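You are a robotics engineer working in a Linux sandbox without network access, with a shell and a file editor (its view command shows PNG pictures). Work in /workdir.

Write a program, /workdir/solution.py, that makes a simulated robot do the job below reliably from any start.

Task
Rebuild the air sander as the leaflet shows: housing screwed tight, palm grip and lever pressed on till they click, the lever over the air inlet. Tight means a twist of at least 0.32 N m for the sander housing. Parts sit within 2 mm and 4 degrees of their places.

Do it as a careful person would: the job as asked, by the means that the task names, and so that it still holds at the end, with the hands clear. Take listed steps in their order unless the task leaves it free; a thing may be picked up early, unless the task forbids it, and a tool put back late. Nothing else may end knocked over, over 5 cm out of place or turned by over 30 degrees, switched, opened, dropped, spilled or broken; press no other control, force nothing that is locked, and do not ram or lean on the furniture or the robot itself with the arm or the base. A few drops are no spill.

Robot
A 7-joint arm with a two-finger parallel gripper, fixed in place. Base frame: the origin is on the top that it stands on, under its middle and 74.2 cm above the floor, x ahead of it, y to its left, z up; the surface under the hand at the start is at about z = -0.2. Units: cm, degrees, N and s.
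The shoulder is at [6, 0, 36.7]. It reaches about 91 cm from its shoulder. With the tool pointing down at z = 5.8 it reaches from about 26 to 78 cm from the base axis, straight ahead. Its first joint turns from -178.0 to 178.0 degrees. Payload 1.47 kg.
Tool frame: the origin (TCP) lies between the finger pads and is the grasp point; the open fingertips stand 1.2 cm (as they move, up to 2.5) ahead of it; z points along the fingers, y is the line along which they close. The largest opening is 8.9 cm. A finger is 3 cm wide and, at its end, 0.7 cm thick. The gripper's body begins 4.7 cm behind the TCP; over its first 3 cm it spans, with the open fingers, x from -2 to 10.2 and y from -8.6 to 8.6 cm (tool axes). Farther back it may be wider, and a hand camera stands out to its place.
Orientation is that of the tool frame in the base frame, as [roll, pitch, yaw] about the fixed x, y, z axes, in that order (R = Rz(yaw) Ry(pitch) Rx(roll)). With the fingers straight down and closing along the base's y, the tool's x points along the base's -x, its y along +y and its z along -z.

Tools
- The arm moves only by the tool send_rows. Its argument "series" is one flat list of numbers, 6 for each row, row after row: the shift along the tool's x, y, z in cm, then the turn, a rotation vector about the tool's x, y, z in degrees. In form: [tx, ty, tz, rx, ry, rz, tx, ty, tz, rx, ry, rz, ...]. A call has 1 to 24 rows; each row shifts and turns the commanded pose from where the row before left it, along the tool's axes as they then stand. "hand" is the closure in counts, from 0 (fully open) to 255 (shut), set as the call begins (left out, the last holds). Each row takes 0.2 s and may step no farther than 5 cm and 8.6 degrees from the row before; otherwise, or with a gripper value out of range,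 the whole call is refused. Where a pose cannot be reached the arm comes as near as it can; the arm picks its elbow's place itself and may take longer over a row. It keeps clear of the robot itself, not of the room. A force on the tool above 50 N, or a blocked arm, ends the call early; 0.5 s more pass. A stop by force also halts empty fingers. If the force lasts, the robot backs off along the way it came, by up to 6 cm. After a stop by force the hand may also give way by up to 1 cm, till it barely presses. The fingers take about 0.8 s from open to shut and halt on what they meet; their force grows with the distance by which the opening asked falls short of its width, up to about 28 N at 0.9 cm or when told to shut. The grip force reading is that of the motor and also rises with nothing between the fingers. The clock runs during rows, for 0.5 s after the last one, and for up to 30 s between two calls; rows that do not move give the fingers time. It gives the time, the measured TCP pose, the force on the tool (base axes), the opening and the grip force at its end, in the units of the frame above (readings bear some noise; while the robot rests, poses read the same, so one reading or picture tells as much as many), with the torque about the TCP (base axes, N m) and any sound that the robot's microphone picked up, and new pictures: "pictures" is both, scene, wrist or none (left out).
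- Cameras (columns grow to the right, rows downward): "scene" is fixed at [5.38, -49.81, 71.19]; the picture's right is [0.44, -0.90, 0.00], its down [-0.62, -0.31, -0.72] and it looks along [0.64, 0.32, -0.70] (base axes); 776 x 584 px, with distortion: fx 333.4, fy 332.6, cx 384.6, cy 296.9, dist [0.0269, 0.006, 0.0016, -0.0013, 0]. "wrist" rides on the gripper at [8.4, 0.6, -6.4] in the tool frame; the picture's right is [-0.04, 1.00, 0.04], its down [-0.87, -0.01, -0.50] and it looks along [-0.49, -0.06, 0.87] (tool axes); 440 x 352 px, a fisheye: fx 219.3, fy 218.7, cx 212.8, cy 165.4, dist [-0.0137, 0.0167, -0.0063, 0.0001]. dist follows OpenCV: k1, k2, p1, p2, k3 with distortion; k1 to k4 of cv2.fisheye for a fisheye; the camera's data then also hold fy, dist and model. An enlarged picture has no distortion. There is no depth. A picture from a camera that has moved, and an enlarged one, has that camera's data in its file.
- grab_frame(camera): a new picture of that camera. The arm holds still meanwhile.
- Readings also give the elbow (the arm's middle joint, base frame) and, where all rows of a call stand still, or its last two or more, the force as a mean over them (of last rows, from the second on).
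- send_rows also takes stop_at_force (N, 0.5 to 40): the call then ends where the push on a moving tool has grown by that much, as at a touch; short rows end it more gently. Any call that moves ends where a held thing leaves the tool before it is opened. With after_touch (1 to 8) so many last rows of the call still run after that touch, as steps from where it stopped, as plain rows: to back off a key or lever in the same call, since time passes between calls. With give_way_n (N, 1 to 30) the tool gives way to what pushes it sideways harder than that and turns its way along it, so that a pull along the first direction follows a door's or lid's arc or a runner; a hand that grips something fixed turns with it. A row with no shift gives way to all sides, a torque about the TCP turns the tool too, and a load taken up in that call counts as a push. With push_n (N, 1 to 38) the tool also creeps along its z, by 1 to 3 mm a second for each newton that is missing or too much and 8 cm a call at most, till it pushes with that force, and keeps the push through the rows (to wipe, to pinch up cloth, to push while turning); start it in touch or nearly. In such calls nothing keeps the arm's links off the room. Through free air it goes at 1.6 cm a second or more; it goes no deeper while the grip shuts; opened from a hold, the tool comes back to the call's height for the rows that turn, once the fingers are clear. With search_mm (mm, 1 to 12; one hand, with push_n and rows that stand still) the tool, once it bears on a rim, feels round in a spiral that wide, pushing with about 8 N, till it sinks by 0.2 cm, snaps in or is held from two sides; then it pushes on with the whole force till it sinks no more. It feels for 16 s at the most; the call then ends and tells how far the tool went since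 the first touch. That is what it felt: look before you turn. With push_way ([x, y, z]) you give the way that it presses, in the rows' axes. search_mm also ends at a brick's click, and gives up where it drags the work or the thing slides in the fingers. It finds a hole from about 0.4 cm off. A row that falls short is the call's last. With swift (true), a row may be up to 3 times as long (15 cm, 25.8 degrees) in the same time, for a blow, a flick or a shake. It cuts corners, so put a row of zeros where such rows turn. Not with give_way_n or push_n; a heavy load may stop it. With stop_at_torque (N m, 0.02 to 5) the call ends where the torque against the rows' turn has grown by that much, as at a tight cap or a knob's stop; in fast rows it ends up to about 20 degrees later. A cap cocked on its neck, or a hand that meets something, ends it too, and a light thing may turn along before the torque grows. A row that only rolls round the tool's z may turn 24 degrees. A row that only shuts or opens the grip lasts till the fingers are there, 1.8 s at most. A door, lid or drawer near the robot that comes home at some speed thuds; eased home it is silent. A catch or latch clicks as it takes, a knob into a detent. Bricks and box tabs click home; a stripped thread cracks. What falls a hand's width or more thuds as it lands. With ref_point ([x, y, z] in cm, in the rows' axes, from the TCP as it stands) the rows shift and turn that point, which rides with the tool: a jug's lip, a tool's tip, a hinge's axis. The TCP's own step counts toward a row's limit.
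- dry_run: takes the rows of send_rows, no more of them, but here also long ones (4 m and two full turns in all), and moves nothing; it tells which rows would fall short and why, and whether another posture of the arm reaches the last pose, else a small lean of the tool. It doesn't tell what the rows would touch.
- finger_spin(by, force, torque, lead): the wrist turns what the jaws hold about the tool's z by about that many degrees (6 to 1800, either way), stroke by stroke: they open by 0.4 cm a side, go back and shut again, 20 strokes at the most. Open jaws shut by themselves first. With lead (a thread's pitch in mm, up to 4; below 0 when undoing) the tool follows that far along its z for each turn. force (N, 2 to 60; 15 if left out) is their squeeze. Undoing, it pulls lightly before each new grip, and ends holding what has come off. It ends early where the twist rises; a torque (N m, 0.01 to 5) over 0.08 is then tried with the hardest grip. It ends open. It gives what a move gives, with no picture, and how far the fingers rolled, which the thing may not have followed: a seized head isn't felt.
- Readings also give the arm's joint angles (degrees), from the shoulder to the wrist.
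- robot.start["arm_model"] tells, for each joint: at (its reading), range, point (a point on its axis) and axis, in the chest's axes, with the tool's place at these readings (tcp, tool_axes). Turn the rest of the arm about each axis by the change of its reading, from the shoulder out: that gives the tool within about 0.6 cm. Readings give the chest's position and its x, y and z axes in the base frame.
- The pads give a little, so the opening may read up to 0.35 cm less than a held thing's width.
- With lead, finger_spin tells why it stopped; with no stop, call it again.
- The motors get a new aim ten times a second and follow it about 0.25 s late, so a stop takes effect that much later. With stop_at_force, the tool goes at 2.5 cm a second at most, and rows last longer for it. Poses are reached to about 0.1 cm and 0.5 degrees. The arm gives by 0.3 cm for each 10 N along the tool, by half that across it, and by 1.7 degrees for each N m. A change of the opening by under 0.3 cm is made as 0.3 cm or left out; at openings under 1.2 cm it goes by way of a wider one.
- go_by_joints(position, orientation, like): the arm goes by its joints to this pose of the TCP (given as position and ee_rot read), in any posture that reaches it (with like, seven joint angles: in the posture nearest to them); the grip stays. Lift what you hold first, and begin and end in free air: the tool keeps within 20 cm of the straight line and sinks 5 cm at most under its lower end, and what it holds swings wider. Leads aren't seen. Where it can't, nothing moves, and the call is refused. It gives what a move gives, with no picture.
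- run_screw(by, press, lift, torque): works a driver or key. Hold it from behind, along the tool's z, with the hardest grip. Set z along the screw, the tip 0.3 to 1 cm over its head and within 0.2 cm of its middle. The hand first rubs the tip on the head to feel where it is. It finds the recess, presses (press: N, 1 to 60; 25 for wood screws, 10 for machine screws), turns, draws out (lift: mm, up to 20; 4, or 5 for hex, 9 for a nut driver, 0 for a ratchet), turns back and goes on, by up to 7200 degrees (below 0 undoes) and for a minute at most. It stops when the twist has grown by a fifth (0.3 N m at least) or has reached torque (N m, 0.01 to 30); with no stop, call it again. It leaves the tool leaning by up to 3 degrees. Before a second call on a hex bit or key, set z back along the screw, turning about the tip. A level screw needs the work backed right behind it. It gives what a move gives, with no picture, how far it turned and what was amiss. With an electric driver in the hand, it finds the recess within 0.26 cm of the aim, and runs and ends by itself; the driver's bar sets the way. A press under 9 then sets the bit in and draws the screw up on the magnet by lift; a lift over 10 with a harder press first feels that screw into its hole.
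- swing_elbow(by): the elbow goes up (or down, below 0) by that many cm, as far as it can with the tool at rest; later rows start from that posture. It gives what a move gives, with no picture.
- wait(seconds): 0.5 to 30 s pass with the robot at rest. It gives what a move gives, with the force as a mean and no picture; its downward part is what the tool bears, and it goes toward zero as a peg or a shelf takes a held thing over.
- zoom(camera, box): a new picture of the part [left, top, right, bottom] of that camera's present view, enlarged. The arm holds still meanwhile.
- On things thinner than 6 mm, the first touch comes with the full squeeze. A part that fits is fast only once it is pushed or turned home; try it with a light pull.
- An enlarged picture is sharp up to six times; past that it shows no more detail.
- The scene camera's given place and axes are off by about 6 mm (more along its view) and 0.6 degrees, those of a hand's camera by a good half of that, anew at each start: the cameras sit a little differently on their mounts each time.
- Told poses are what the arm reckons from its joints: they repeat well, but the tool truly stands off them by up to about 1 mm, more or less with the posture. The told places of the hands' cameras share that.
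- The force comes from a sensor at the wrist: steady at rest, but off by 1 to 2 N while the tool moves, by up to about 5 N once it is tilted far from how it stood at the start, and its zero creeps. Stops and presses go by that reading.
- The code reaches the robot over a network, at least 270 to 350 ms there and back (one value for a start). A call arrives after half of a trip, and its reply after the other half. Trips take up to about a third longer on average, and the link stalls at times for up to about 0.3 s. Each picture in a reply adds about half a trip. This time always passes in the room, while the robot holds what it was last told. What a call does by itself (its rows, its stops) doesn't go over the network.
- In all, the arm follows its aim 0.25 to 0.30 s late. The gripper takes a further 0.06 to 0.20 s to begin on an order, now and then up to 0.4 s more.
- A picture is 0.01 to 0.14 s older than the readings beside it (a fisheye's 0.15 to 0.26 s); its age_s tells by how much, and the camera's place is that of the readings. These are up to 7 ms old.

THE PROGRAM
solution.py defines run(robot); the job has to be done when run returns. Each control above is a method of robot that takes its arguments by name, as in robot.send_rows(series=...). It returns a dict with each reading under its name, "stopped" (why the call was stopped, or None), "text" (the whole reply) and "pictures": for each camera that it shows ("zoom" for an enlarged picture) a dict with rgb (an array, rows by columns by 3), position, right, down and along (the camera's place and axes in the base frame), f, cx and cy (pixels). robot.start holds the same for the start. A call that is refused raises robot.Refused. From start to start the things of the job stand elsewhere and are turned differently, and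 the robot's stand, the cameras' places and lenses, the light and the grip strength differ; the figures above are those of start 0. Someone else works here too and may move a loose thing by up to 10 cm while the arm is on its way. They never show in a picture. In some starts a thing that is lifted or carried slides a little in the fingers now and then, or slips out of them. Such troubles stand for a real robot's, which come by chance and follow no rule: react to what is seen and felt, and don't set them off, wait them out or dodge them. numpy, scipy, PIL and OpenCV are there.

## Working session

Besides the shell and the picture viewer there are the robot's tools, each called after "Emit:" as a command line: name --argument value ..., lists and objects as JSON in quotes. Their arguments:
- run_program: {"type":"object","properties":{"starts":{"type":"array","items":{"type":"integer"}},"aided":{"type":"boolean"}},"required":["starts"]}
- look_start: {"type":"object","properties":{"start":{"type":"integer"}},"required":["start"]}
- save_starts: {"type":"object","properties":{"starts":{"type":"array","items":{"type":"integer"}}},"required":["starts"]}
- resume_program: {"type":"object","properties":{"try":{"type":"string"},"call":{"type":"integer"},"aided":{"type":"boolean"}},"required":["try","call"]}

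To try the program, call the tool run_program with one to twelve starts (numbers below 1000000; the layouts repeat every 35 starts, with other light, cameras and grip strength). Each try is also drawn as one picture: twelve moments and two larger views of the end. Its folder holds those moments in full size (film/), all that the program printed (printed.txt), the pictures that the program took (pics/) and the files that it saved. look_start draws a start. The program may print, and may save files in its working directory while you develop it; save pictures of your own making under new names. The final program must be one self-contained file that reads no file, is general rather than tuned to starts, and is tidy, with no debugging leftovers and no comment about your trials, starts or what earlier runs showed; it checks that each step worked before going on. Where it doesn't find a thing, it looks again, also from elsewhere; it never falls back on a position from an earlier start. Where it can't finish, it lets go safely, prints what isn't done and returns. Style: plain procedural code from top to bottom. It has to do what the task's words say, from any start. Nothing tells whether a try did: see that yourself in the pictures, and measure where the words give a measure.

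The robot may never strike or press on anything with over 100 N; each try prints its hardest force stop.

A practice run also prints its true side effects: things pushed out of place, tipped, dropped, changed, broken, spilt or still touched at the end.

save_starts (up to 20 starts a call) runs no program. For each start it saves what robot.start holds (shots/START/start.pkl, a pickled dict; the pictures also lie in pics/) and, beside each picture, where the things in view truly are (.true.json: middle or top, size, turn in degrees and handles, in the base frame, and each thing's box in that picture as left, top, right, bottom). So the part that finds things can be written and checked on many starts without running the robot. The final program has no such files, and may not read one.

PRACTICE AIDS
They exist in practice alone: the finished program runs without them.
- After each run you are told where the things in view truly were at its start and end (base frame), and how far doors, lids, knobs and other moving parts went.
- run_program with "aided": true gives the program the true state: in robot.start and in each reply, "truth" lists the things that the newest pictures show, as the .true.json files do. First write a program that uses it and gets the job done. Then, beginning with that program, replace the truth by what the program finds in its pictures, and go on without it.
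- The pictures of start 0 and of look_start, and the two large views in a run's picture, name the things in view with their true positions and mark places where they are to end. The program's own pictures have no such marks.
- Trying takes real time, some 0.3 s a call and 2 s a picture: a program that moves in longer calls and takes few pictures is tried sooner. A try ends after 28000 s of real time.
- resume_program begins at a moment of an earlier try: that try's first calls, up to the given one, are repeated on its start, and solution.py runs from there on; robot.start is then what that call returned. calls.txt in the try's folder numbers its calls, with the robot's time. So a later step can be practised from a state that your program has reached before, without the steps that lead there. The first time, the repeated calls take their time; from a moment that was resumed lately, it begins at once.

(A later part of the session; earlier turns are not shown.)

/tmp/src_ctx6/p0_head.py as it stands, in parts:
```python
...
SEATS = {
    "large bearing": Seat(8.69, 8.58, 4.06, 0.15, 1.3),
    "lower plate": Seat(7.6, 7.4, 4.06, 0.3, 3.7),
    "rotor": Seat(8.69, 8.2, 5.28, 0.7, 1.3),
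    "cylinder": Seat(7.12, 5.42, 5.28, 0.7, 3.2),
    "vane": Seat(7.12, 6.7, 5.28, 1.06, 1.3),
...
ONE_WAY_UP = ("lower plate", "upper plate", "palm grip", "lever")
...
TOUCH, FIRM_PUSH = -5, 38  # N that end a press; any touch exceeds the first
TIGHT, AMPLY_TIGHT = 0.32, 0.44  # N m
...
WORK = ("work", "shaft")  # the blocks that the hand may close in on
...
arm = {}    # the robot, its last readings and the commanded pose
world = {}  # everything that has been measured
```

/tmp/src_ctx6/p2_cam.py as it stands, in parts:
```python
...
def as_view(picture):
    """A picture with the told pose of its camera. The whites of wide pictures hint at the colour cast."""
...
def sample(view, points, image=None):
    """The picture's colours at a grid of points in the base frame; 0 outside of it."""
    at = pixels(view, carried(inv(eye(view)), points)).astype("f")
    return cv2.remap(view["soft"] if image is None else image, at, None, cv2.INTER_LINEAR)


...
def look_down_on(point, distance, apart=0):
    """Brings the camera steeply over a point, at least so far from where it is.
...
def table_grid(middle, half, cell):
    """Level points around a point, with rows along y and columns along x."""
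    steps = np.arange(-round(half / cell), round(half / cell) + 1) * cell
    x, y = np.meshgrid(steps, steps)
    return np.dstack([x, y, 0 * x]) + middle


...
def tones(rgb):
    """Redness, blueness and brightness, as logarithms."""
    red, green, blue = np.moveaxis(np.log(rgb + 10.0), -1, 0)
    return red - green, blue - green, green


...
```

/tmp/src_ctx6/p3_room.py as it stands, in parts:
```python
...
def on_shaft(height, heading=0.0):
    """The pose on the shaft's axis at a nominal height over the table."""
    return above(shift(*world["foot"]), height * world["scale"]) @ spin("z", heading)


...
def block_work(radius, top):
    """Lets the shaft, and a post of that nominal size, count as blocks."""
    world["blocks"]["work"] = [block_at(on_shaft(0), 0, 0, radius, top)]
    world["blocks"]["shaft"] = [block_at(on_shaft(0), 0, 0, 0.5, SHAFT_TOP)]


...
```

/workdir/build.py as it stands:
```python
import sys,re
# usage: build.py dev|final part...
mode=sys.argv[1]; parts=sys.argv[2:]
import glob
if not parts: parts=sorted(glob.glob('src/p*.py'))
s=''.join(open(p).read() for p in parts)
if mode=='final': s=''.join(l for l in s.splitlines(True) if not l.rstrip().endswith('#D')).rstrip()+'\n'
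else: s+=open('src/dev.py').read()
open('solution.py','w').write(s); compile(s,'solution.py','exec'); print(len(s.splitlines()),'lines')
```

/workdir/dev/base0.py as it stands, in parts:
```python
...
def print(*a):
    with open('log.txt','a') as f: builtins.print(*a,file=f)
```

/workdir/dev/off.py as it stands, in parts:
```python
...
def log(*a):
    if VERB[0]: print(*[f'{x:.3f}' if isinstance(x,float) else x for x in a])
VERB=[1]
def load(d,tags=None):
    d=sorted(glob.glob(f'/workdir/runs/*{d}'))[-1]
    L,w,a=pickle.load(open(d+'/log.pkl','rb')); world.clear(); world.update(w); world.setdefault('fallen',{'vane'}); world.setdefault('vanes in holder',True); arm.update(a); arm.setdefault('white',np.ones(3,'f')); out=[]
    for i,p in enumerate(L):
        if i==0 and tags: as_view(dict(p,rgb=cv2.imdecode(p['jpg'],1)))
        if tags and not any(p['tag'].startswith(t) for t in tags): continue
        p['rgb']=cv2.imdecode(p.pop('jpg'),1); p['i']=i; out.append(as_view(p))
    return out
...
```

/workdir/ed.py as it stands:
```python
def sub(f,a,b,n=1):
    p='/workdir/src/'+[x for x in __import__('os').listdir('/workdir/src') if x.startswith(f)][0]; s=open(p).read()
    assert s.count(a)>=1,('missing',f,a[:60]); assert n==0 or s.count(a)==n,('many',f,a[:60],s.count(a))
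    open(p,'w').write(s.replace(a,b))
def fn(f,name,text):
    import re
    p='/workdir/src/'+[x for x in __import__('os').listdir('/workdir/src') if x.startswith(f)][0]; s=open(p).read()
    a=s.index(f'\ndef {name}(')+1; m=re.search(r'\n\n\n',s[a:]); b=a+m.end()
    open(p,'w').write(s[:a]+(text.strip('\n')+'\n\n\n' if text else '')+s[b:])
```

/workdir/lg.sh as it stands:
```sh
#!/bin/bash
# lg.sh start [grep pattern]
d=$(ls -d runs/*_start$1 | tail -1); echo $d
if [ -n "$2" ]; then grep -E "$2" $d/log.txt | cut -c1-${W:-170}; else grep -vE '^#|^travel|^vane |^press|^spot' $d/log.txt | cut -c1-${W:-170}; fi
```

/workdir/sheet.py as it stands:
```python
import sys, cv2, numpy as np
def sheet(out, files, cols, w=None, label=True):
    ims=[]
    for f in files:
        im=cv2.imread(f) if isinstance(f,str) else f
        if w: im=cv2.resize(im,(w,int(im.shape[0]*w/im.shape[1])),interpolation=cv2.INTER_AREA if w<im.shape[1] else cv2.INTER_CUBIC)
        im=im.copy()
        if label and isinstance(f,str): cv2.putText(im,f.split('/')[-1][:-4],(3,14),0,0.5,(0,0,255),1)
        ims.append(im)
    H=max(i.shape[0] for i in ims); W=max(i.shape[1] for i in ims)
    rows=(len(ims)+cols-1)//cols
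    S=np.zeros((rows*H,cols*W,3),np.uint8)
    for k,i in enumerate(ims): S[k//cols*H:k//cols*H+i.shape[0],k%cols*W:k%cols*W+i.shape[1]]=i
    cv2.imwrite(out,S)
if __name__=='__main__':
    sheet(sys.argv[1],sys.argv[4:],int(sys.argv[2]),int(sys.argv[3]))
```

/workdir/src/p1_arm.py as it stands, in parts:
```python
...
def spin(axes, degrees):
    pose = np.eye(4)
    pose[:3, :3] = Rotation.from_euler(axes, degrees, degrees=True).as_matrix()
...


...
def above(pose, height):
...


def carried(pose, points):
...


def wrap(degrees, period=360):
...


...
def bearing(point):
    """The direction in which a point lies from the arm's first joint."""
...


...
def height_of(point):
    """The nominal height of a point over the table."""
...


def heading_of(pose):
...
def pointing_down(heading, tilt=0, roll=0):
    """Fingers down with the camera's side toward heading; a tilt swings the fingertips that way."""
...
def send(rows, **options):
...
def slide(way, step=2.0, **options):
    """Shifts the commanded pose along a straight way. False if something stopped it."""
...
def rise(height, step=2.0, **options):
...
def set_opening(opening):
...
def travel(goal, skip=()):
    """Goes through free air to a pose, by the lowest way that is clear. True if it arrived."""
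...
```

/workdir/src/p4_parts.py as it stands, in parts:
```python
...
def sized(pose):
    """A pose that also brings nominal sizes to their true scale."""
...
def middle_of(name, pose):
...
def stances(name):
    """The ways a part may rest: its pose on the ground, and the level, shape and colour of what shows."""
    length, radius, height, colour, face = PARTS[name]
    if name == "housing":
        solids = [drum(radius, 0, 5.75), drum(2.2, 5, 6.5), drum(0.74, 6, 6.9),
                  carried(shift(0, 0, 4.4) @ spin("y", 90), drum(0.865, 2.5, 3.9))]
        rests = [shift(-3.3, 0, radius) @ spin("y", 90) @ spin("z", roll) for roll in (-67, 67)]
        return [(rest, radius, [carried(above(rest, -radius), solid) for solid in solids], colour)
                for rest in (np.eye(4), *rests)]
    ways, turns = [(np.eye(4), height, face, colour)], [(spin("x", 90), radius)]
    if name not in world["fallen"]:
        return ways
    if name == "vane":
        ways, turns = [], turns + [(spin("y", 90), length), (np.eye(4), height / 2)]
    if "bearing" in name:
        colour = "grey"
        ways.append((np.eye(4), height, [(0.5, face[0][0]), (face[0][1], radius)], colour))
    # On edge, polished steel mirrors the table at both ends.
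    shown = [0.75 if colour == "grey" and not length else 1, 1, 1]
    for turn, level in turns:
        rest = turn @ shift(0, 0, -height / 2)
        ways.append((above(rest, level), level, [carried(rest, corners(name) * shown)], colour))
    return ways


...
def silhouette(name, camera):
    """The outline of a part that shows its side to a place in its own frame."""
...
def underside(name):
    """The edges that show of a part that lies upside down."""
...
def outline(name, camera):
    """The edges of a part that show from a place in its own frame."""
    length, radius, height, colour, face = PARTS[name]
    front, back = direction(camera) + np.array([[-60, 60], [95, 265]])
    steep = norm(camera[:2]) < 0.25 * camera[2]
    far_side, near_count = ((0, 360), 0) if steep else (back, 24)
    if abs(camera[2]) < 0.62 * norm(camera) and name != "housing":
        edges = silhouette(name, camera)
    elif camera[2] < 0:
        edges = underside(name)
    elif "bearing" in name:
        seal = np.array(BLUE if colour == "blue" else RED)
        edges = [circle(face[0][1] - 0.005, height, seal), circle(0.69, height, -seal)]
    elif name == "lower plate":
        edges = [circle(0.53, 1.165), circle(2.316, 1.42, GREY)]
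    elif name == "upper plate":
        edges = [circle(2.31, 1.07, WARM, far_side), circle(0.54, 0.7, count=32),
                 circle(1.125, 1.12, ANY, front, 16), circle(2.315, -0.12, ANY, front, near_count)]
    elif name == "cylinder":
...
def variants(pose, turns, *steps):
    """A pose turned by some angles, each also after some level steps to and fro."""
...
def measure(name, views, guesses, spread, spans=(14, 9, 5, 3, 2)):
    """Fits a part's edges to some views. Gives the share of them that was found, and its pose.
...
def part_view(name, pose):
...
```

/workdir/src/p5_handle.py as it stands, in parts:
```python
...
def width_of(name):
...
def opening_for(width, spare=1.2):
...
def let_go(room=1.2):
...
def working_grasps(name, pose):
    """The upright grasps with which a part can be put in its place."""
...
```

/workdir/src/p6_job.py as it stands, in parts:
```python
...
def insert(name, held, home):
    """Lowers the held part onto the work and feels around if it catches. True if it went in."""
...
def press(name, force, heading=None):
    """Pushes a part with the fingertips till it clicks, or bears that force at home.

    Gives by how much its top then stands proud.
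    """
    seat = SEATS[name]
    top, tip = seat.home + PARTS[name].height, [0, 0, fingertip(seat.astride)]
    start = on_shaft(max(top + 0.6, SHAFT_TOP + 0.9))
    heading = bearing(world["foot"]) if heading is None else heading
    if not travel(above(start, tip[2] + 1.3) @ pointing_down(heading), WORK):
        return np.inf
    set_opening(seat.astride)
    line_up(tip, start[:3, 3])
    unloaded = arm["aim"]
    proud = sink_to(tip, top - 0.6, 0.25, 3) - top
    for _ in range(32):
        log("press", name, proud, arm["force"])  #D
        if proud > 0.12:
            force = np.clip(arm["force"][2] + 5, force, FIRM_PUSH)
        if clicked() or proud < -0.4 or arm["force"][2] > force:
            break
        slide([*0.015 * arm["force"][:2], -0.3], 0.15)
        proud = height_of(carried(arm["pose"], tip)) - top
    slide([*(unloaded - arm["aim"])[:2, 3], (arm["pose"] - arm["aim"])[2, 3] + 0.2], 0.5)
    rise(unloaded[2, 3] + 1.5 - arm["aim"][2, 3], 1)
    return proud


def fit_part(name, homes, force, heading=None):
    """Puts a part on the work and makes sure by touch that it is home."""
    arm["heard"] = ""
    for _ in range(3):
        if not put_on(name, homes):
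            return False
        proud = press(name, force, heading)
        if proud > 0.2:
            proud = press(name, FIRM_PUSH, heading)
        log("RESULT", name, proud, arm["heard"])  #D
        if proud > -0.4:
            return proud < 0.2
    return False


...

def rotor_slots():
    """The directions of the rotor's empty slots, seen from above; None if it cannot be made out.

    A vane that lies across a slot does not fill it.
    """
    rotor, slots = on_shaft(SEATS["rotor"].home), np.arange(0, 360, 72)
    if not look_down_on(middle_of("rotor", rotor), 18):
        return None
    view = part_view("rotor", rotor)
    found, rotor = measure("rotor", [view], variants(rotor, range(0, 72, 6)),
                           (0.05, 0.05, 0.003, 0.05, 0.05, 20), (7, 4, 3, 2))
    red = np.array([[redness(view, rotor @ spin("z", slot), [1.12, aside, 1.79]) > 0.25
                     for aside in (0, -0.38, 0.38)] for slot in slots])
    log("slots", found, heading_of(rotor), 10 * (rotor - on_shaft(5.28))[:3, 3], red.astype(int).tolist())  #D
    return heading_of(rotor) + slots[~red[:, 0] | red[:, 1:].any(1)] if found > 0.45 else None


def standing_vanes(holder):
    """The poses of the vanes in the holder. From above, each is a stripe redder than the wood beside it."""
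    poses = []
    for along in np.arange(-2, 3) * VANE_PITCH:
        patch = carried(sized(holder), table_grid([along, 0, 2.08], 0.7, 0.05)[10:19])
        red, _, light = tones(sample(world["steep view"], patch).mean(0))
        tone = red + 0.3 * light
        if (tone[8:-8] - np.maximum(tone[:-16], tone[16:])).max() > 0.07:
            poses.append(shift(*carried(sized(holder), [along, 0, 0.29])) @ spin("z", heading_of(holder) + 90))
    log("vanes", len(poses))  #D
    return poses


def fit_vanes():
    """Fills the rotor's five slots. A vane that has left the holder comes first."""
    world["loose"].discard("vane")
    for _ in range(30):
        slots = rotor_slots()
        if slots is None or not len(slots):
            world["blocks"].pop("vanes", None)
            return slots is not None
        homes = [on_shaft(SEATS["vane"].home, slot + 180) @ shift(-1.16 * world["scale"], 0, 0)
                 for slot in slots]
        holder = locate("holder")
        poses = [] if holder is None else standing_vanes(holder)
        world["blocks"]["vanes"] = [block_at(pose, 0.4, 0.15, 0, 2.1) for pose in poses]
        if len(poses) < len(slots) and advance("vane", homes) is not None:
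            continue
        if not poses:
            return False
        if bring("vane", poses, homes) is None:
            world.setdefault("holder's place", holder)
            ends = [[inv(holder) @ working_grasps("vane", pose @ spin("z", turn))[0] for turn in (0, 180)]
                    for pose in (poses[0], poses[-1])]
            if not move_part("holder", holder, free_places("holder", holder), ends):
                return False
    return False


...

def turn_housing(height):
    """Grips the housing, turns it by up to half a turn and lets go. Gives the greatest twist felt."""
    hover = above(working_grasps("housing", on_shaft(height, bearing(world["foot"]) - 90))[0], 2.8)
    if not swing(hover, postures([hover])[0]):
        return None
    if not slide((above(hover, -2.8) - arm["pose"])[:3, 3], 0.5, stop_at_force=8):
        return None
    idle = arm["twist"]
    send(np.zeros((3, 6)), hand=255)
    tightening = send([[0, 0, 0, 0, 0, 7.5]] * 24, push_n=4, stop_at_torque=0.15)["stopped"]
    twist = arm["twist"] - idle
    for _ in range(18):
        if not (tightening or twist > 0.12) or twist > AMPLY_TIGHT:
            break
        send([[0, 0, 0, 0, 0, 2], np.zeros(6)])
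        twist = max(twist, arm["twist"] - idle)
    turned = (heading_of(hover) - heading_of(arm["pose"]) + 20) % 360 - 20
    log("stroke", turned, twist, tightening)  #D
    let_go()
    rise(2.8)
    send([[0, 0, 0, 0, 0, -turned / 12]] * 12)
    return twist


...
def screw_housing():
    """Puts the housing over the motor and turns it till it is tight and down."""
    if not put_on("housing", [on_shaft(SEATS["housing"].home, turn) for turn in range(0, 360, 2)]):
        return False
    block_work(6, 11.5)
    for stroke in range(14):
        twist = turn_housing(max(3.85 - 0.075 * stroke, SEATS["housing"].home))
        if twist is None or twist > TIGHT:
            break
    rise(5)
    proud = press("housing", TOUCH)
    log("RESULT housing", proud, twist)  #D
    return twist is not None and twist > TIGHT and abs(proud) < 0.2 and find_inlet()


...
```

```bash
cd /workdir; ls runs | head -40; du -sh runs; df -h /workdir | tail -1
```

```text
003_start2
004_start2
005_start11
006_start11
008_start11
008_start46
009_start11
010_start11
011_start11
012_start11
013_start11
014_start11
015_start11
016_start11
017_start11
018_start11
019_start11
020_start11
021_start11
022_start11
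023_start105
023_start116
024_start140
024_start144
024_start150
024_start152
024_start154
024_start157
024_start159
024_start161
024_start166
024_start167
024_start170
024_start171
025_start177
025_start209
026_start177
026_start209
027_start210
027_start211
5.6G	runs
/dev/vda        252G  7.2G   75G   9% /
```

```bash
cd /workdir && cat > dev/t55.py <<'E'
exec(open('dev/off.py').read()); VERB[0]=0
import os,re
A=[]
for d in sorted(sum([glob.glob(f'runs/{p}_*' if '_' not in p else f'runs/{p}') for p in sys.argv[1:]],[])):
    L,w,a=pickle.load(open(d+'/log.pkl','rb')); world.clear(); world.update(w); arm.update(a)
    V=[p for p in L if any(f[1]=='rotor_slots' for f in p.get('fits',[]))]
    lines=open(d+'/log.txt').read().splitlines(); prev={}
    for p in V:
        p['rgb']=cv2.imdecode(p.pop('jpg'),1); v=as_view(p); P=p['fits'][-1][4]; out={}
        for s in range(0,360,72):
            r=np.arange(0.5,2.0,0.01); g=np.array([[(x,y,1.78) for x in r] for y in (-.06,-.03,0,.03,.06)])
            c=sample(v,carried(sized(P@spin("z",s)),g)).mean(0); red=(c[:,0]-c[:,2])/100; m=red>.5*red.max()
            if red.max()>.25: out[int(round(((heading_of(P)+s-bearing(world['foot'])-36)%360)/72))%5]=round(r[m][0]+.4,2)
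        new=[k for k in out if k not in prev]
        if new:
            n=[i for i,l in enumerate(lines) if l.startswith(f"#{p['call']} ")][0]; k=max(i for i in range(n) if lines[i].startswith('insert vane'))
            h=bearing(world['foot'])+36+72*new[0]; X=[]
            e=[i for i in range(k,n) if "'hand'" in lines[i]][0]
            for l in [lines[k-2],lines[k-1],lines[e-1],lines[e]]:
                m=re.search(r'send (\[.*?\]) F (\[.*?\]) Tz \S+ w (\S+)',l)
                if m: X.append(np.r_[carried(spin('z',-h),np.array(eval(m[1]))-world['foot']),carried(spin('z',-h),eval(m[2])),float(m[3])])
            if len(X)==4: A.append([out[new[0]],int(d.split('start')[1]),new[0],float(lines[k].split()[2]),*(X[2]-X[0])[3:6],X[2][0]-X[1][0],X[3][0]-X[2][0],X[3][6]])
        prev=out
A=np.array(A); A=A[np.argsort(-A[:,0])]
print('r start slot height Fr Ft Fz push recoil w'); print(A[:14].round(2))
for lo,hi in ((1.17,2),(1.135,1.17),(0,1.135)): m=(A[:,0]>=lo)&(A[:,0]<hi); print(m.sum(),A[m].mean(0).round(2),A[m].std(0).round(2)[3:])
for s in range(5): m=A[:,2]==s; print(s,m.sum(),A[m,0].mean().round(3))
E
python3 dev/t55.py 034 035 036
```

```text
Traceback (most recent call last):
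  File "/workdir/dev/t55.py", line 16, in <module>
    n=[i for i,l in enumerate(lines) if l.startswith(f"#{p['call']} ")][0]; k=max(i for i in range(n) if lines[i].startswith('insert vane'))
                                                                              ~~~^^^^^^^^^^^^^^^^^^^^^^^^^^^^^^^^^^^^^^^^^^^^^^^^^^^^^^^^^^^
ValueError: max() iterable argument is empty
```

```bash
cd /workdir && sed -i "s/        if new:/        if new and p is not V[0]:/; s/if red.max()>.25:/if red[55:75].mean()>.25:/" dev/t55.py && python3 dev/t55.py 034 035 036
```

```text
r start slot height Fr Ft Fz push recoil w
[[  1.4  288.     0.     6.11   0.58   0.18   0.    -0.06  -0.01   1.01]
 [  1.35 274.     3.     6.07   1.73   0.63   0.4   -0.01  -0.07   1.01]
 [  1.34 259.     4.     6.07   2.36   0.24  -0.1   -0.04  -0.08   1.  ]
 [  1.27 271.     1.     6.02   3.2   -0.18   0.3   -0.06  -0.11   0.81]
 [  1.26 244.     2.     6.03   1.49   0.34   1.2   -0.06  -0.01   0.8 ]
 [  1.25 268.     3.     6.04   1.12  -0.06   0.2   -0.06  -0.11   0.8 ]
 [  1.24 235.     3.     6.04   1.02   0.03   0.3   -0.11  -0.06   1.  ]
 [  1.23 247.     1.     6.06   0.16  -0.27   0.2   -0.09   0.     0.8 ]
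 [  1.23 275.     1.     6.08   0.22  -0.2    0.    -0.04  -0.01   0.8 ]
 [  1.23 261.     2.     6.07   0.36   0.06   0.2   -0.11  -0.01   1.01]
 [  1.22 245.     1.     6.01  -0.13  -0.69   0.3    0.    -0.08   0.81]
 [  1.22 292.     3.     6.12   2.28  -0.05   1.3   -0.04  -0.05   0.81]
 [  1.22 261.     4.     6.04   1.76   0.16  -0.1   -0.05  -0.04   1.01]
 [  1.22 261.     1.     6.05   0.72   0.11   0.    -0.04  -0.14   1.01]]
30 [  1.22 256.6    2.17   6.05   0.94   0.05   0.24  -0.07  -0.04   0.88] [0.05 0.95 0.33 0.37 0.03 0.05 0.1 ]
18 [  1.15 253.67   2.17   6.05   0.9    0.08   0.34  -0.09  -0.05   0.89] [0.04 0.91 0.4  0.53 0.05 0.05 0.1 ]
119 [  1.12 254.2    1.93   6.06   1.09   0.03   0.2   -0.07  -0.06   0.89] [0.04 0.87 0.37 0.43 0.04 0.06 0.1 ]
0 33 1.135
1 33 1.149
2 35 1.136
3 33 1.148
4 33 1.143
```

```bash
cd /workdir && cat > /tmp/e.py <<'E'
from ed import *
sub('p4','''    if abs(camera[2]) < 0.62 * norm(camera) and name != "housing":
        edges = silhouette(name, camera)
    elif camera[2] < 0:
        edges = underside(name)
''','''    if camera[2] < -0.62 * norm(camera) and name in ONE_WAY_UP:
        edges = underside(name)
    elif camera[2] < 0.62 * norm(camera) and name != "housing":
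        edges = silhouette(name, camera)
''')
sub('p5','''    if name == "housing":
        # End to end''','''    if name == "holder":
        ways += [([along, 0, height / 2], 2 * radius, across, 0) for along in (-4.2, 4.2)]
    if name == "housing":
        # End to end''')
sub('p6','''        slide([*0.015 * arm["force"][:2], -0.3], 0.15)
        proud = height_of(carried(arm["pose"], tip)) - top
''','''        if not slide([*0.015 * arm["force"][:2], -0.3], 0.15):
            force = TOUCH  # it has borne more than enough
        proud = height_of(carried(arm["pose"], tip)) - top
''')
fn('p6','redness','')
fn('p6','rotor_slots','''
def rotor_slots():
    """The directions of the rotor's empty slots, and whether a vane has slid outward in another.

    None if the rotor cannot be made out. A vane that lies across a slot does not fill it.
    """
    rotor, slots = on_shaft(SEATS["rotor"].home), np.arange(0, 360, 72)
    if not look_down_on(middle_of("rotor", rotor), 18):
        return None, False
    view = part_view("rotor", rotor)
    found, rotor = measure("rotor", [view], variants(rotor, range(0, 72, 6)),
                           (0.05, 0.05, 0.003, 0.05, 0.05, 20), (7, 4, 3, 2))
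    root, middle, *beside = np.mean(
        [[sample(view, carried(sized(rotor) @ spin("z", slot), table_grid([*point, 1.79], 0.1, 0.05)))
          for slot in slots] for point in ((0.86, 0), (1.25, 0), (1.12, -0.38), (1.12, 0.38))], (2, 3))
    filled = (tones(middle)[0] > 0.25) & (tones(np.array(beside))[0] < 0.25).all(0)
    log("slots", found, heading_of(rotor), 10 * (rotor - on_shaft(5.28))[:3, 3], tones(middle)[0], tones(np.array(beside))[0].max(), root[:, 0] / middle[:, 0])  #D
    slid = filled & (root[:, 0] < 0.55 * middle[:, 0])
    return heading_of(rotor) + slots[~filled] if found > 0.45 else None, slid.any()


def seat_vanes():
    """Turns the cylinder, if need be, till its narrow side has pushed every vane back into its slot."""
    for _ in range(4):
        if not rotor_slots()[1]:
            return True
        log("EV cam")  #D
        turn_part("cylinder", SEATS["cylinder"].home, 0)
    return False
''')
sub('p6','''        slots = rotor_slots()
        if slots is None or not len(slots):
            world["blocks"].pop("vanes", None)
            return slots is not None
''','''        slots, slid = rotor_slots()
        if slots is None or not len(slots):
            world["blocks"].pop("vanes", None)
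            return slots is not None and (not slid or seat_vanes())
''')
fn('p6','turn_housing','')
sub('p6','''def fit_part(name''','''def turn_part(name, height, enough):
    """Grips a part on the work, turns it by half a turn or till it has that twist, and lets go.

    Gives the greatest twist felt, or None if the hand did not get there.
    """
    hover = above(working_grasps(name, on_shaft(height))[0], 2.8)
    hover[:3, :3] = pointing_down(bearing(world["foot"]) + 90)[:3, :3]
    set_opening(opening_for(width_of(name)))
    if not travel(hover, WORK) or not slide((above(hover, -2.8) - arm["pose"])[:3, 3], 0.5, stop_at_force=8):
        rise(3)
        return None
    idle = arm["twist"]
    send(np.zeros((3, 6)), hand=255)
    tightening = send([[0, 0, 0, 0, 0, 7.5]] * 24, push_n=4, stop_at_torque=0.15)["stopped"]
    twist = arm["twist"] - idle
    for _ in range(18):
        if not (tightening or twist > 0.12) or abs(twist) >= enough:
            break
        send([[0, 0, 0, 0, 0, 2], np.zeros(6)])
        twist = max(twist, arm["twist"] - idle)
    turned = (heading_of(hover) - heading_of(arm["pose"]) + 20) % 360 - 20
    log("stroke", turned, twist, tightening)  #D
    let_go()
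    rise(2.8)
    send([[0, 0, 0, 0, 0, -turned / 12]] * 12)
    return twist


def fit_part(name''')
sub('p6','''turn_housing(max(3.85 - 0.075 * stroke, SEATS["housing"].home))''','''turn_part("housing", max(3.85 - 0.075 * stroke, SEATS["housing"].home), AMPLY_TIGHT)''')
E
python3 - <<'E'
import sys; sys.path.insert(0,'/workdir'); exec(open('/tmp/e.py').read())
E
cat dev/res.py; grep -n "===== upper" -B3 runs/036_start288/log.txt runs/036_start274/log.txt | cut -c1-120;  grep -n "nograsp" -B6 runs/036_start277/log.txt | cut -c1-120
```

```text
# res.py TRY bodyfile [nodev]: builds a solution.py for resume_program, with the world of that try
import sys,glob,base64,zlib,pickle,subprocess
exec(open('dev/off.py').read())
VERB[0]=0
L=loadw(sys.argv[1]); lens={k:v for k,v in arm['lens'].items() if k in('model','dist','f','fy','cx','cy','told')}; lens['rgb']=np.zeros((352,440,3),'u1')
w=dict(world); w['room']=(np.minimum(w['room'],15)*4).round().astype('i1'); w.pop('views',0); w['floor']=w['floor'][66,66]
blob=base64.b64encode(zlib.compress(pickle.dumps((w,{k:arm[k] for k in('model','chest','shoulder','camera','white')},lens)),9)).decode()
subprocess.run(['python3','build.py','dev']); s=open('solution.py').read()
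body=open(sys.argv[2]).read()
s=s.replace('_run=run\n',f'''def _run(robot):
    import base64,zlib
    w,a,lens=_pk.loads(zlib.decompress(base64.b64decode("{blob}")))
    world.update(w); world['room']=w['room']/4.; world['floor']=table_grid(w['floor'],66,ROOM_CELL); arm.update(a,lens=lens,robot=robot,heard='',load=[],tag='res')
    note(robot.start); arm['aim']=arm['pose']
'''+''.join('    '+l for l in body.splitlines(True)))
open('solution.py','w').write(s); compile(s,'s','exec'); print(len(s))
runs/036_start288/log.txt-606-#431 723.9 wait [35.37, 30.73, 15.89] F [-0.5, 0.0, 0.2] Tz -0.020 w 8.880  
runs/036_start288/log.txt-607-#432 pic 74 zoom vanes
runs/036_start288/log.txt-608-slots 0.858 7.744 [0.253 0.038 0.001] [[1, 0, 0], [1, 0, 0], [1, 0, 0], [1, 0, 0], [1, 0, 
runs/036_start288/log.txt:609:===== upper end plate
--
runs/036_start274/log.txt-636-#453 745.2 wait [35.98, 27.68, 14.59] F [0.2, 0.4, 0.2] Tz 0.020 w 8.840  
runs/036_start274/log.txt-637-#454 pic 77 zoom vanes
runs/036_start274/log.txt-638-slots 0.839 8.867 [-0.212  0.147  0.001] [[1, 0, 0], [1, 0, 0], [1, 0, 0], [1, 0, 0], [1, 
runs/036_start274/log.txt:639:===== upper end plate
399-travel [21.732 16.562 22.272] ends [1.542 2.698] gap 1.342 via 0
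400-#278 490.3 go_b [21.79, 16.58, 22.29] F [0.2, 0.0, 0.1] Tz -0.010 w 8.880 [ 46 -37   1 166   0  57  -1] 
401-#279 491.8 wait [21.79, 16.57, 22.28] F [0.3, -0.1, 0.1] Tz -0.010 w 8.880  
402-#280 pic 52 zoom vanes
403-fit holder 0.920 0.980 0.654 -0.068 TRUE err [-0.2 -0.5  0.7] yaw -0 tilt 0
404-vanes 4
405:EV nograsp
```

```bash
cd /workdir && sed -i "s/heard='',load=\[\],tag='res'/heard='',load=[],tag='res',misses=0/" dev/res.py && cat > /tmp/b.py <<'E'
block_work(2.4,7.14)
print(fit_vanes())
E
python3 dev/res.py 036_start288 /tmp/b.py
```

```text
1835 lines
3487294
```

Emit:
resume_program --try "036_start288" --call 431 --aided true

```text
start 288: the program ran to its end; ended at 757 s after 18 calls; force stops 0; side effects: none; picture: runs/037_start288/film.png
truly, at the start (base frame, cm): large bearing middle [58.5, 31.4, 0.4], turned 87.0 degrees; lower end plate middle [46.6, 19.7, 0.7], turned 155.0 degrees; slotted rotor middle [43.2, 44.8, 0.9], turned -25.0 degrees; motor cylinder middle [36.5, 22.1, 0.9], turned 11.0 degrees; rotor vane middle [15.6, 18.2, 1.3], turned 119.0 degrees; rotor vane middle [18.4, 19.5, 1.3], turned -71.0 degrees; rotor vane middle [21.1, 20.7, 1.3], turned -72.0 degrees; rotor vane middle [23.8, 22.0, 1.3], turned -62.0 degrees; rotor vane middle [26.5, 23.2, 1.3], turned -65.0 degrees; upper end plate middle [31.3, 50.0, 0.5], turned -45.0 degrees; small bearing middle [19.9, 35.1, 0.4], turned -159.0 degrees; sander housing middle [48.2, 29.6, 2.1], turned -72.0 degrees; palm grip middle [66.9, 52.9, 0.5], turned -39.0 degrees; throttle lever middle [46.9, 52.5, 0.4], turned 55.0 degrees; vane holder middle [21.1, 20.7, 0.4], turned 25.0 degrees; leaflet middle [9.7, 53.6, 13.4], turned 47.0 degrees
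truly, at the end (base frame, cm): large bearing middle [39.7, 34.9, 4.7], turned 105.0 degrees; lower end plate middle [39.7, 34.9, 5.1], turned 163.0 degrees; slotted rotor middle [39.7, 34.9, 6.5], turned -75.0 degrees; motor cylinder middle [39.7, 34.9, 6.6], turned -155.0 degrees; rotor vane middle [40.9, 34.8, 6.5], turned 179.0 degrees; rotor vane middle [40.1, 36.1, 6.5], turned 71.0 degrees; rotor vane middle [38.7, 34.2, 6.5], turned -144.0 degrees; rotor vane middle [38.7, 35.6, 6.5], turned 142.0 degrees; rotor vane middle [40.0, 33.7, 6.5], turned -73.0 degrees; upper end plate middle [31.3, 50.0, 0.5], turned -45.0 degrees; small bearing middle [19.9, 35.1, 0.4], turned -159.0 degrees; sander housing middle [48.2, 29.6, 2.1], turned -72.0 degrees; palm grip middle [66.9, 52.9, 0.5], turned -39.0 degrees; throttle lever middle [46.9, 52.5, 0.4], turned 55.0 degrees; vane holder middle [27.6, 22.9, 0.5], turned -20.0 degrees; leaflet middle [9.7, 53.6, 13.4], turned 47.0 degrees
True
```

```bash
cd /workdir && W=200 ./lg.sh 288 . | grep -v wait
```

```text
runs/037_start288
travel [35.386 30.773 15.901] ends [7.228 7.263] gap 2.000 via 0
#1 725.0 go_b [35.35, 30.73, 15.91] F [-0.4, -0.1, 0.1] Tz -0.010 w 8.880 [ 41   4   5 153  -2   5   2] 
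#3 pic 0 zoom res
slots 0.845 7.778 [ 0.078 -0.072  0.001] [0.75  0.754 0.776 0.779 0.769] 0.049 [0.801 0.097 0.827 0.839 0.861]
travel [35.386 30.773 15.901] ends [7.228 7.263] gap 2.000 via 0
#4 728.0 go_b [35.35, 30.73, 15.91] F [-0.5, -0.1, 0.2] Tz -0.020 w 8.880 [ 41   4   5 153  -2   5   2] 
#6 pic 1 zoom res
slots 0.845 7.782 [ 0.076 -0.06   0.001] [0.751 0.754 0.773 0.778 0.767] 0.049 [0.808 0.095 0.827 0.84  0.86 ]
EV cam
#7 731.5 send [35.35, 30.73, 15.91] F [-0.5, -0.1, 0.2] Tz -0.010 w 5.690 {'hand': 92} 
travel [39.649 34.876 11.474] ends [7.23  7.031] gap 2.000 via 0
#8 734.4 go_b [39.63, 34.85, 11.48] F [-0.6, 0.0, 0.2] Tz 0.000 w 5.690 [ 44  24   2 125  -2  31 -89] 
#9 736.4 send [39.74, 34.88, 8.61] F [-0.6, -0.1, 0.3] Tz 0.000 w 5.690 {'stop_at_force': 8} 
#10 738.3 send [39.72, 34.87, 8.63] F [-0.7, -0.1, 0.5] Tz 0.000 w 4.440 {'hand': 255} 
#11 744.3 send [39.7, 34.92, 8.61] F [-1.2, -0.5, 3.9] Tz 0.020 w 4.440 {'push_n': 4, 'stop_at_torque': 0.15} 
stroke 180.234 0.020 None
#12 746.2 send [39.67, 34.9, 8.45] F [-0.8, -0.1, 0.0] Tz 0.000 w 5.690 {'hand': 93} 
#13 747.5 send [39.67, 34.9, 11.26] F [-0.7, -0.3, -0.1] Tz 0.000 w 5.690  
#14 750.7 send [39.7, 34.92, 11.29] F [-0.6, -0.1, 0.2] Tz 0.000 w 5.690  
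#15 752.6 send [39.7, 34.93, 11.28] F [-0.6, -0.2, 0.2] Tz 0.000 w 8.880 {'hand': 0} 
travel [35.386 30.773 15.901] ends [3.183 7.263] gap 2.000 via 0
#16 755.5 go_b [35.34, 30.82, 15.86] F [-0.5, 0.1, -0.1] Tz -0.020 w 8.880 [ 51   4  -4 153   2   5  -2] 
#18 pic 2 zoom res
slots 0.839 -2.406 [0.115 0.227 0.001] [0.755 0.754 0.763 0.766 0.769] 0.035 [0.769 0.651 0.855 0.846 0.835]
cpu 1.283
```

```bash
cd /workdir && cat > dev/t56.py <<'E'
exec(open('dev/off.py').read()); VERB[0]=0
A=[]
def log(*a):
    if a[0]=='slots': A.append((d[5:],a[1],a[4],a[5],a[6]))
look_down_on=lambda *a: True
for d in sorted(sum([glob.glob(f'runs/{p}_*' if '_' not in p else f'runs/{p}') for p in sys.argv[1:]],[])):
    L,w,a=pickle.load(open(d+'/log.pkl','rb')); world.clear(); world.update(w); arm.update(a)
    V=[p for p in L if any(f[1]=='rotor_slots' for f in p.get('fits',[]))]
    for p in V[:1]+V[2:][-1:]:
        p['rgb']=cv2.imdecode(p.pop('jpg'),1); v=as_view(p); part_view=lambda *a: v; rotor_slots()
m=np.concatenate([a[2] for a in A]); r=np.concatenate([a[4] for a in A])
print('empty',np.sort(m[m<.25])[-5:],'filled',np.sort(m[m>=.25])[:5],'beside',np.sort([a[3] for a in A])[-5:],'ratio',np.sort(r[m>.25])[:14],'found',min(a[1] for a in A))
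E
python3 dev/t56.py 034 035 036; python3 dev/res.py 036_start277 /tmp/b.py; sed -i 's/print(fit_vanes())/print(fit_vanes(),return_holder())/' solution.py
```

```text
empty [0.077 0.078 0.079 0.089 0.091] filled [0.507 0.509 0.509 0.511 0.512] beside [0.053 0.065 0.065 0.077 0.08 ] ratio [0.083 0.172 0.226 0.515 0.532 0.607 0.612 0.637 0.646 0.655 0.66  0.668 0.677 0.694] found 0.7290292907297006
1835 lines
3780418
```

Emit:
resume_program --try "036_start277" --call 279 --aided true

```text
start 277: the program ran to its end; ended at 900 s after 215 calls; force stops 0; side effects: none; picture: runs/038_start277/film.png
truly, at the start (base frame, cm): large bearing middle [52.0, 17.3, 0.3], turned -34.0 degrees; lower end plate middle [38.2, 9.0, 0.6], turned -82.0 degrees; slotted rotor middle [30.9, 4.0, 0.8], turned 31.0 degrees; motor cylinder middle [32.8, 20.1, 0.8], turned -59.0 degrees; upper end plate middle [47.1, 36.9, 0.5], turned -33.0 degrees; small bearing middle [59.9, 22.8, 0.3], turned 118.0 degrees; sander housing middle [28.7, 35.4, 2.0], turned -124.0 degrees; palm grip middle [41.0, 54.6, 0.5], turned 91.0 degrees; throttle lever middle [44.8, 47.1, 0.4], turned 45.0 degrees; leaflet middle [6.6, 43.9, 12.4], turned 34.0 degrees; vane holder middle [20.0, 14.8, 0.4], turned 79.0 degrees
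truly, at the end (base frame, cm): lower end plate middle [40.9, 29.0, 5.0], turned -58.0 degrees; slotted rotor middle [40.8, 29.0, 6.5], turned 75.0 degrees; motor cylinder middle [40.9, 29.0, 6.5], turned -24.0 degrees; rotor vane middle [41.3, 27.9, 6.5], turned -68.0 degrees; rotor vane middle [39.8, 29.6, 6.5], turned -29.0 degrees; rotor vane middle [41.1, 30.1, 6.5], turned -102.0 degrees; rotor vane middle [39.9, 28.2, 6.5], turned 42.0 degrees; upper end plate middle [47.1, 36.9, 0.5], turned -33.0 degrees; small bearing middle [59.9, 22.8, 0.3], turned 118.0 degrees; sander housing middle [28.7, 35.4, 2.0], turned -124.0 degrees; palm grip middle [41.0, 54.6, 0.5], turned 91.0 degrees; throttle lever middle [44.8, 47.1, 0.4], turned 45.0 degrees; vane holder middle [28.1, 19.2, 0.4], turned 123.0 degrees; leaflet middle [6.6, 43.9, 12.4], turned 34.0 degrees
True False
```

```bash
cd /workdir && python3 dev/sum.py 038
```

```text
277 L32 True False mv120 i i i i mv74 mv74 mv74
```

```bash
cd /workdir && cat > dev/t33.py <<'E'
exec(open('dev/off.py').read())
Y=[]
for d in sorted(sum([glob.glob(f'runs/{p}_*' if '_' not in p else f'runs/{p}') for p in sys.argv[1:]],[])):
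    L,w,a=pickle.load(open(d+'/log.pkl','rb')); V=[v for v in L if any(f[1]=='rotor_slots' for f in v.get('fits',[]))]
    if not V or not V[-1]['truth']: continue
    T=V[-1]['truth']; r=[t for t in T if t['name']=='slotted rotor'][0]
    o=[]
    for t in T:
        e=np.subtract(t['centre'],r['centre'])
        if t['name']=='rotor vane' and norm(e)<2:
            y=wrap(t['yaw']-r['yaw'],36); Y.append(y); o.append('%.2f/%+d/%d'%(norm(e[:2])/w['scale'],y,min(t['tilt'],180-t['tilt'])))
    print(d[-3:],'%.2f'%w['scale'],*o)
print(np.unique(np.abs(Y),return_counts=True))
E
python3 dev/t33.py 034 035 036
```

```text
233 1.02 1.20/-2/0 1.12/-2/0 1.08/-1/0 1.21/-1/0 1.06/+0/0
234 1.02 1.18/-1/0 1.15/+1/0 1.05/+2/0 1.20/+3/0 1.06/+1/0
235 1.02 1.10/-3/0 1.20/+0/0 1.10/-3/0 1.10/-2/0 1.05/-1/0
236 1.04 1.08/+0/0 1.04/+2/0 1.02/+2/0 1.16/+3/0 1.10/+2/0
237 1.02 1.05/+1/0 1.08/+4/0 1.12/+0/0 1.21/-3/0 1.12/-1/0
238 1.04 1.09/+0/0 1.12/+0/0 1.09/-1/0 1.09/+1/0 1.05/+1/0
239 1.06 1.13/-4/0 1.14/-2/0 1.05/-2/0 1.13/-1/0 1.05/+1/0
240 1.01 1.16/-2/0 1.13/+0/0 1.13/+2/0 1.10/+0/0 1.07/+1/0
241 1.01 1.03/+0/0 1.13/+1/0 1.09/-4/0 1.07/-3/0 1.13/-1/0
242 1.07 1.14/+0/0
243 1.06 1.04/-1/0 1.14/-1/0 1.10/+0/0 1.14/-1/0 1.05/-4/0
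244 1.03 1.18/+0/0 1.07/+1/0 1.18/-3/0 1.05/-1/0 1.18/+1/0
245 1.02 1.11/+0/0 1.03/+0/0 1.18/+0/0 1.10/+0/0 1.15/+1/0
246 1.07 1.03/-3/0 1.13/+0/0 1.05/+1/0 1.06/+0/0 1.09/+0/0
249 1.05 1.11/-1/0 1.03/+1/0 1.08/+3/0 1.11/+1/0 1.14/+0/0
250 1.01 1.12/-1/0 1.02/+1/0 1.20/-1/0 1.01/+1/0 1.19/-3/0
252 1.03 1.08/+0/0 1.11/+0/0 1.05/-1/0 1.14/-1/0 1.09/-1/0
253 1.07 1.13/+0/0 1.16/+1/0 1.07/-1/0 1.05/+0/0 1.07/-1/0
254 1.01 1.07/+0/0 1.12/-2/0 1.19/-3/0 1.12/-5/0 1.10/-3/0
256 1.00 1.20/-1/0 1.17/+0/0 1.12/-1/0 1.00/-1/0 1.12/-4/0
257 1.03 1.13/-3/0 1.07/+0/0 1.10/+1/0 1.13/+3/0 1.10/+1/0
259 1.00 1.10/+4/0 1.30/+1/0 1.08/+1/0 1.11/+1/0 1.06/+1/0
261 1.05 1.15/+0/0 1.16/+0/0 1.07/+2/0 1.15/+1/0 1.21/+1/0
262 1.02 1.18/+1/0 1.14/+0/0 1.11/-2/0 1.14/-2/0 1.04/-2/0
247 1.05 1.14/+0/0 1.11/+2/0 1.18/+4/0 1.08/-1/0 1.16/+0/0
266 1.08 1.12/+0/0 1.16/-1/0 1.03/+2/0 1.11/-1/0 1.03/+0/0
268 1.02 1.14/+1/0 1.19/+1/0 1.12/+0/0 1.15/+1/0 1.08/+0/0
270 1.02 1.09/-1/0 1.06/+1/0 1.10/+3/0 1.12/+1/0 1.15/+3/0
271 1.04 1.04/+1/0 1.10/+1/0 1.13/+1/0 1.16/+1/0 1.08/+1/0
274 1.06 1.06/-2/0 1.14/-1/0 1.35/-2/0 1.05/-2/0 1.04/+1/0
275 1.01 1.07/+0/0 1.11/-1/0 1.10/-2/0 1.19/-1/0 1.07/+2/0
277 1.07 1.07/+5/0
284 1.05 1.14/+0/0 1.08/+0/0 1.11/+0/0 1.15/+2/0 1.08/+0/0
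288 1.07 1.13/-1/0 1.34/+1/0 1.13/+1/0 1.17/-1/0 1.13/+0/0
292 1.03 1.06/-2/0 1.10/-1/0 1.10/-1/0 1.13/-1/0 1.10/-2/0
(array([0., 1., 2., 3., 4., 5.]), array([42, 74, 26, 16,  7,  2]))
```

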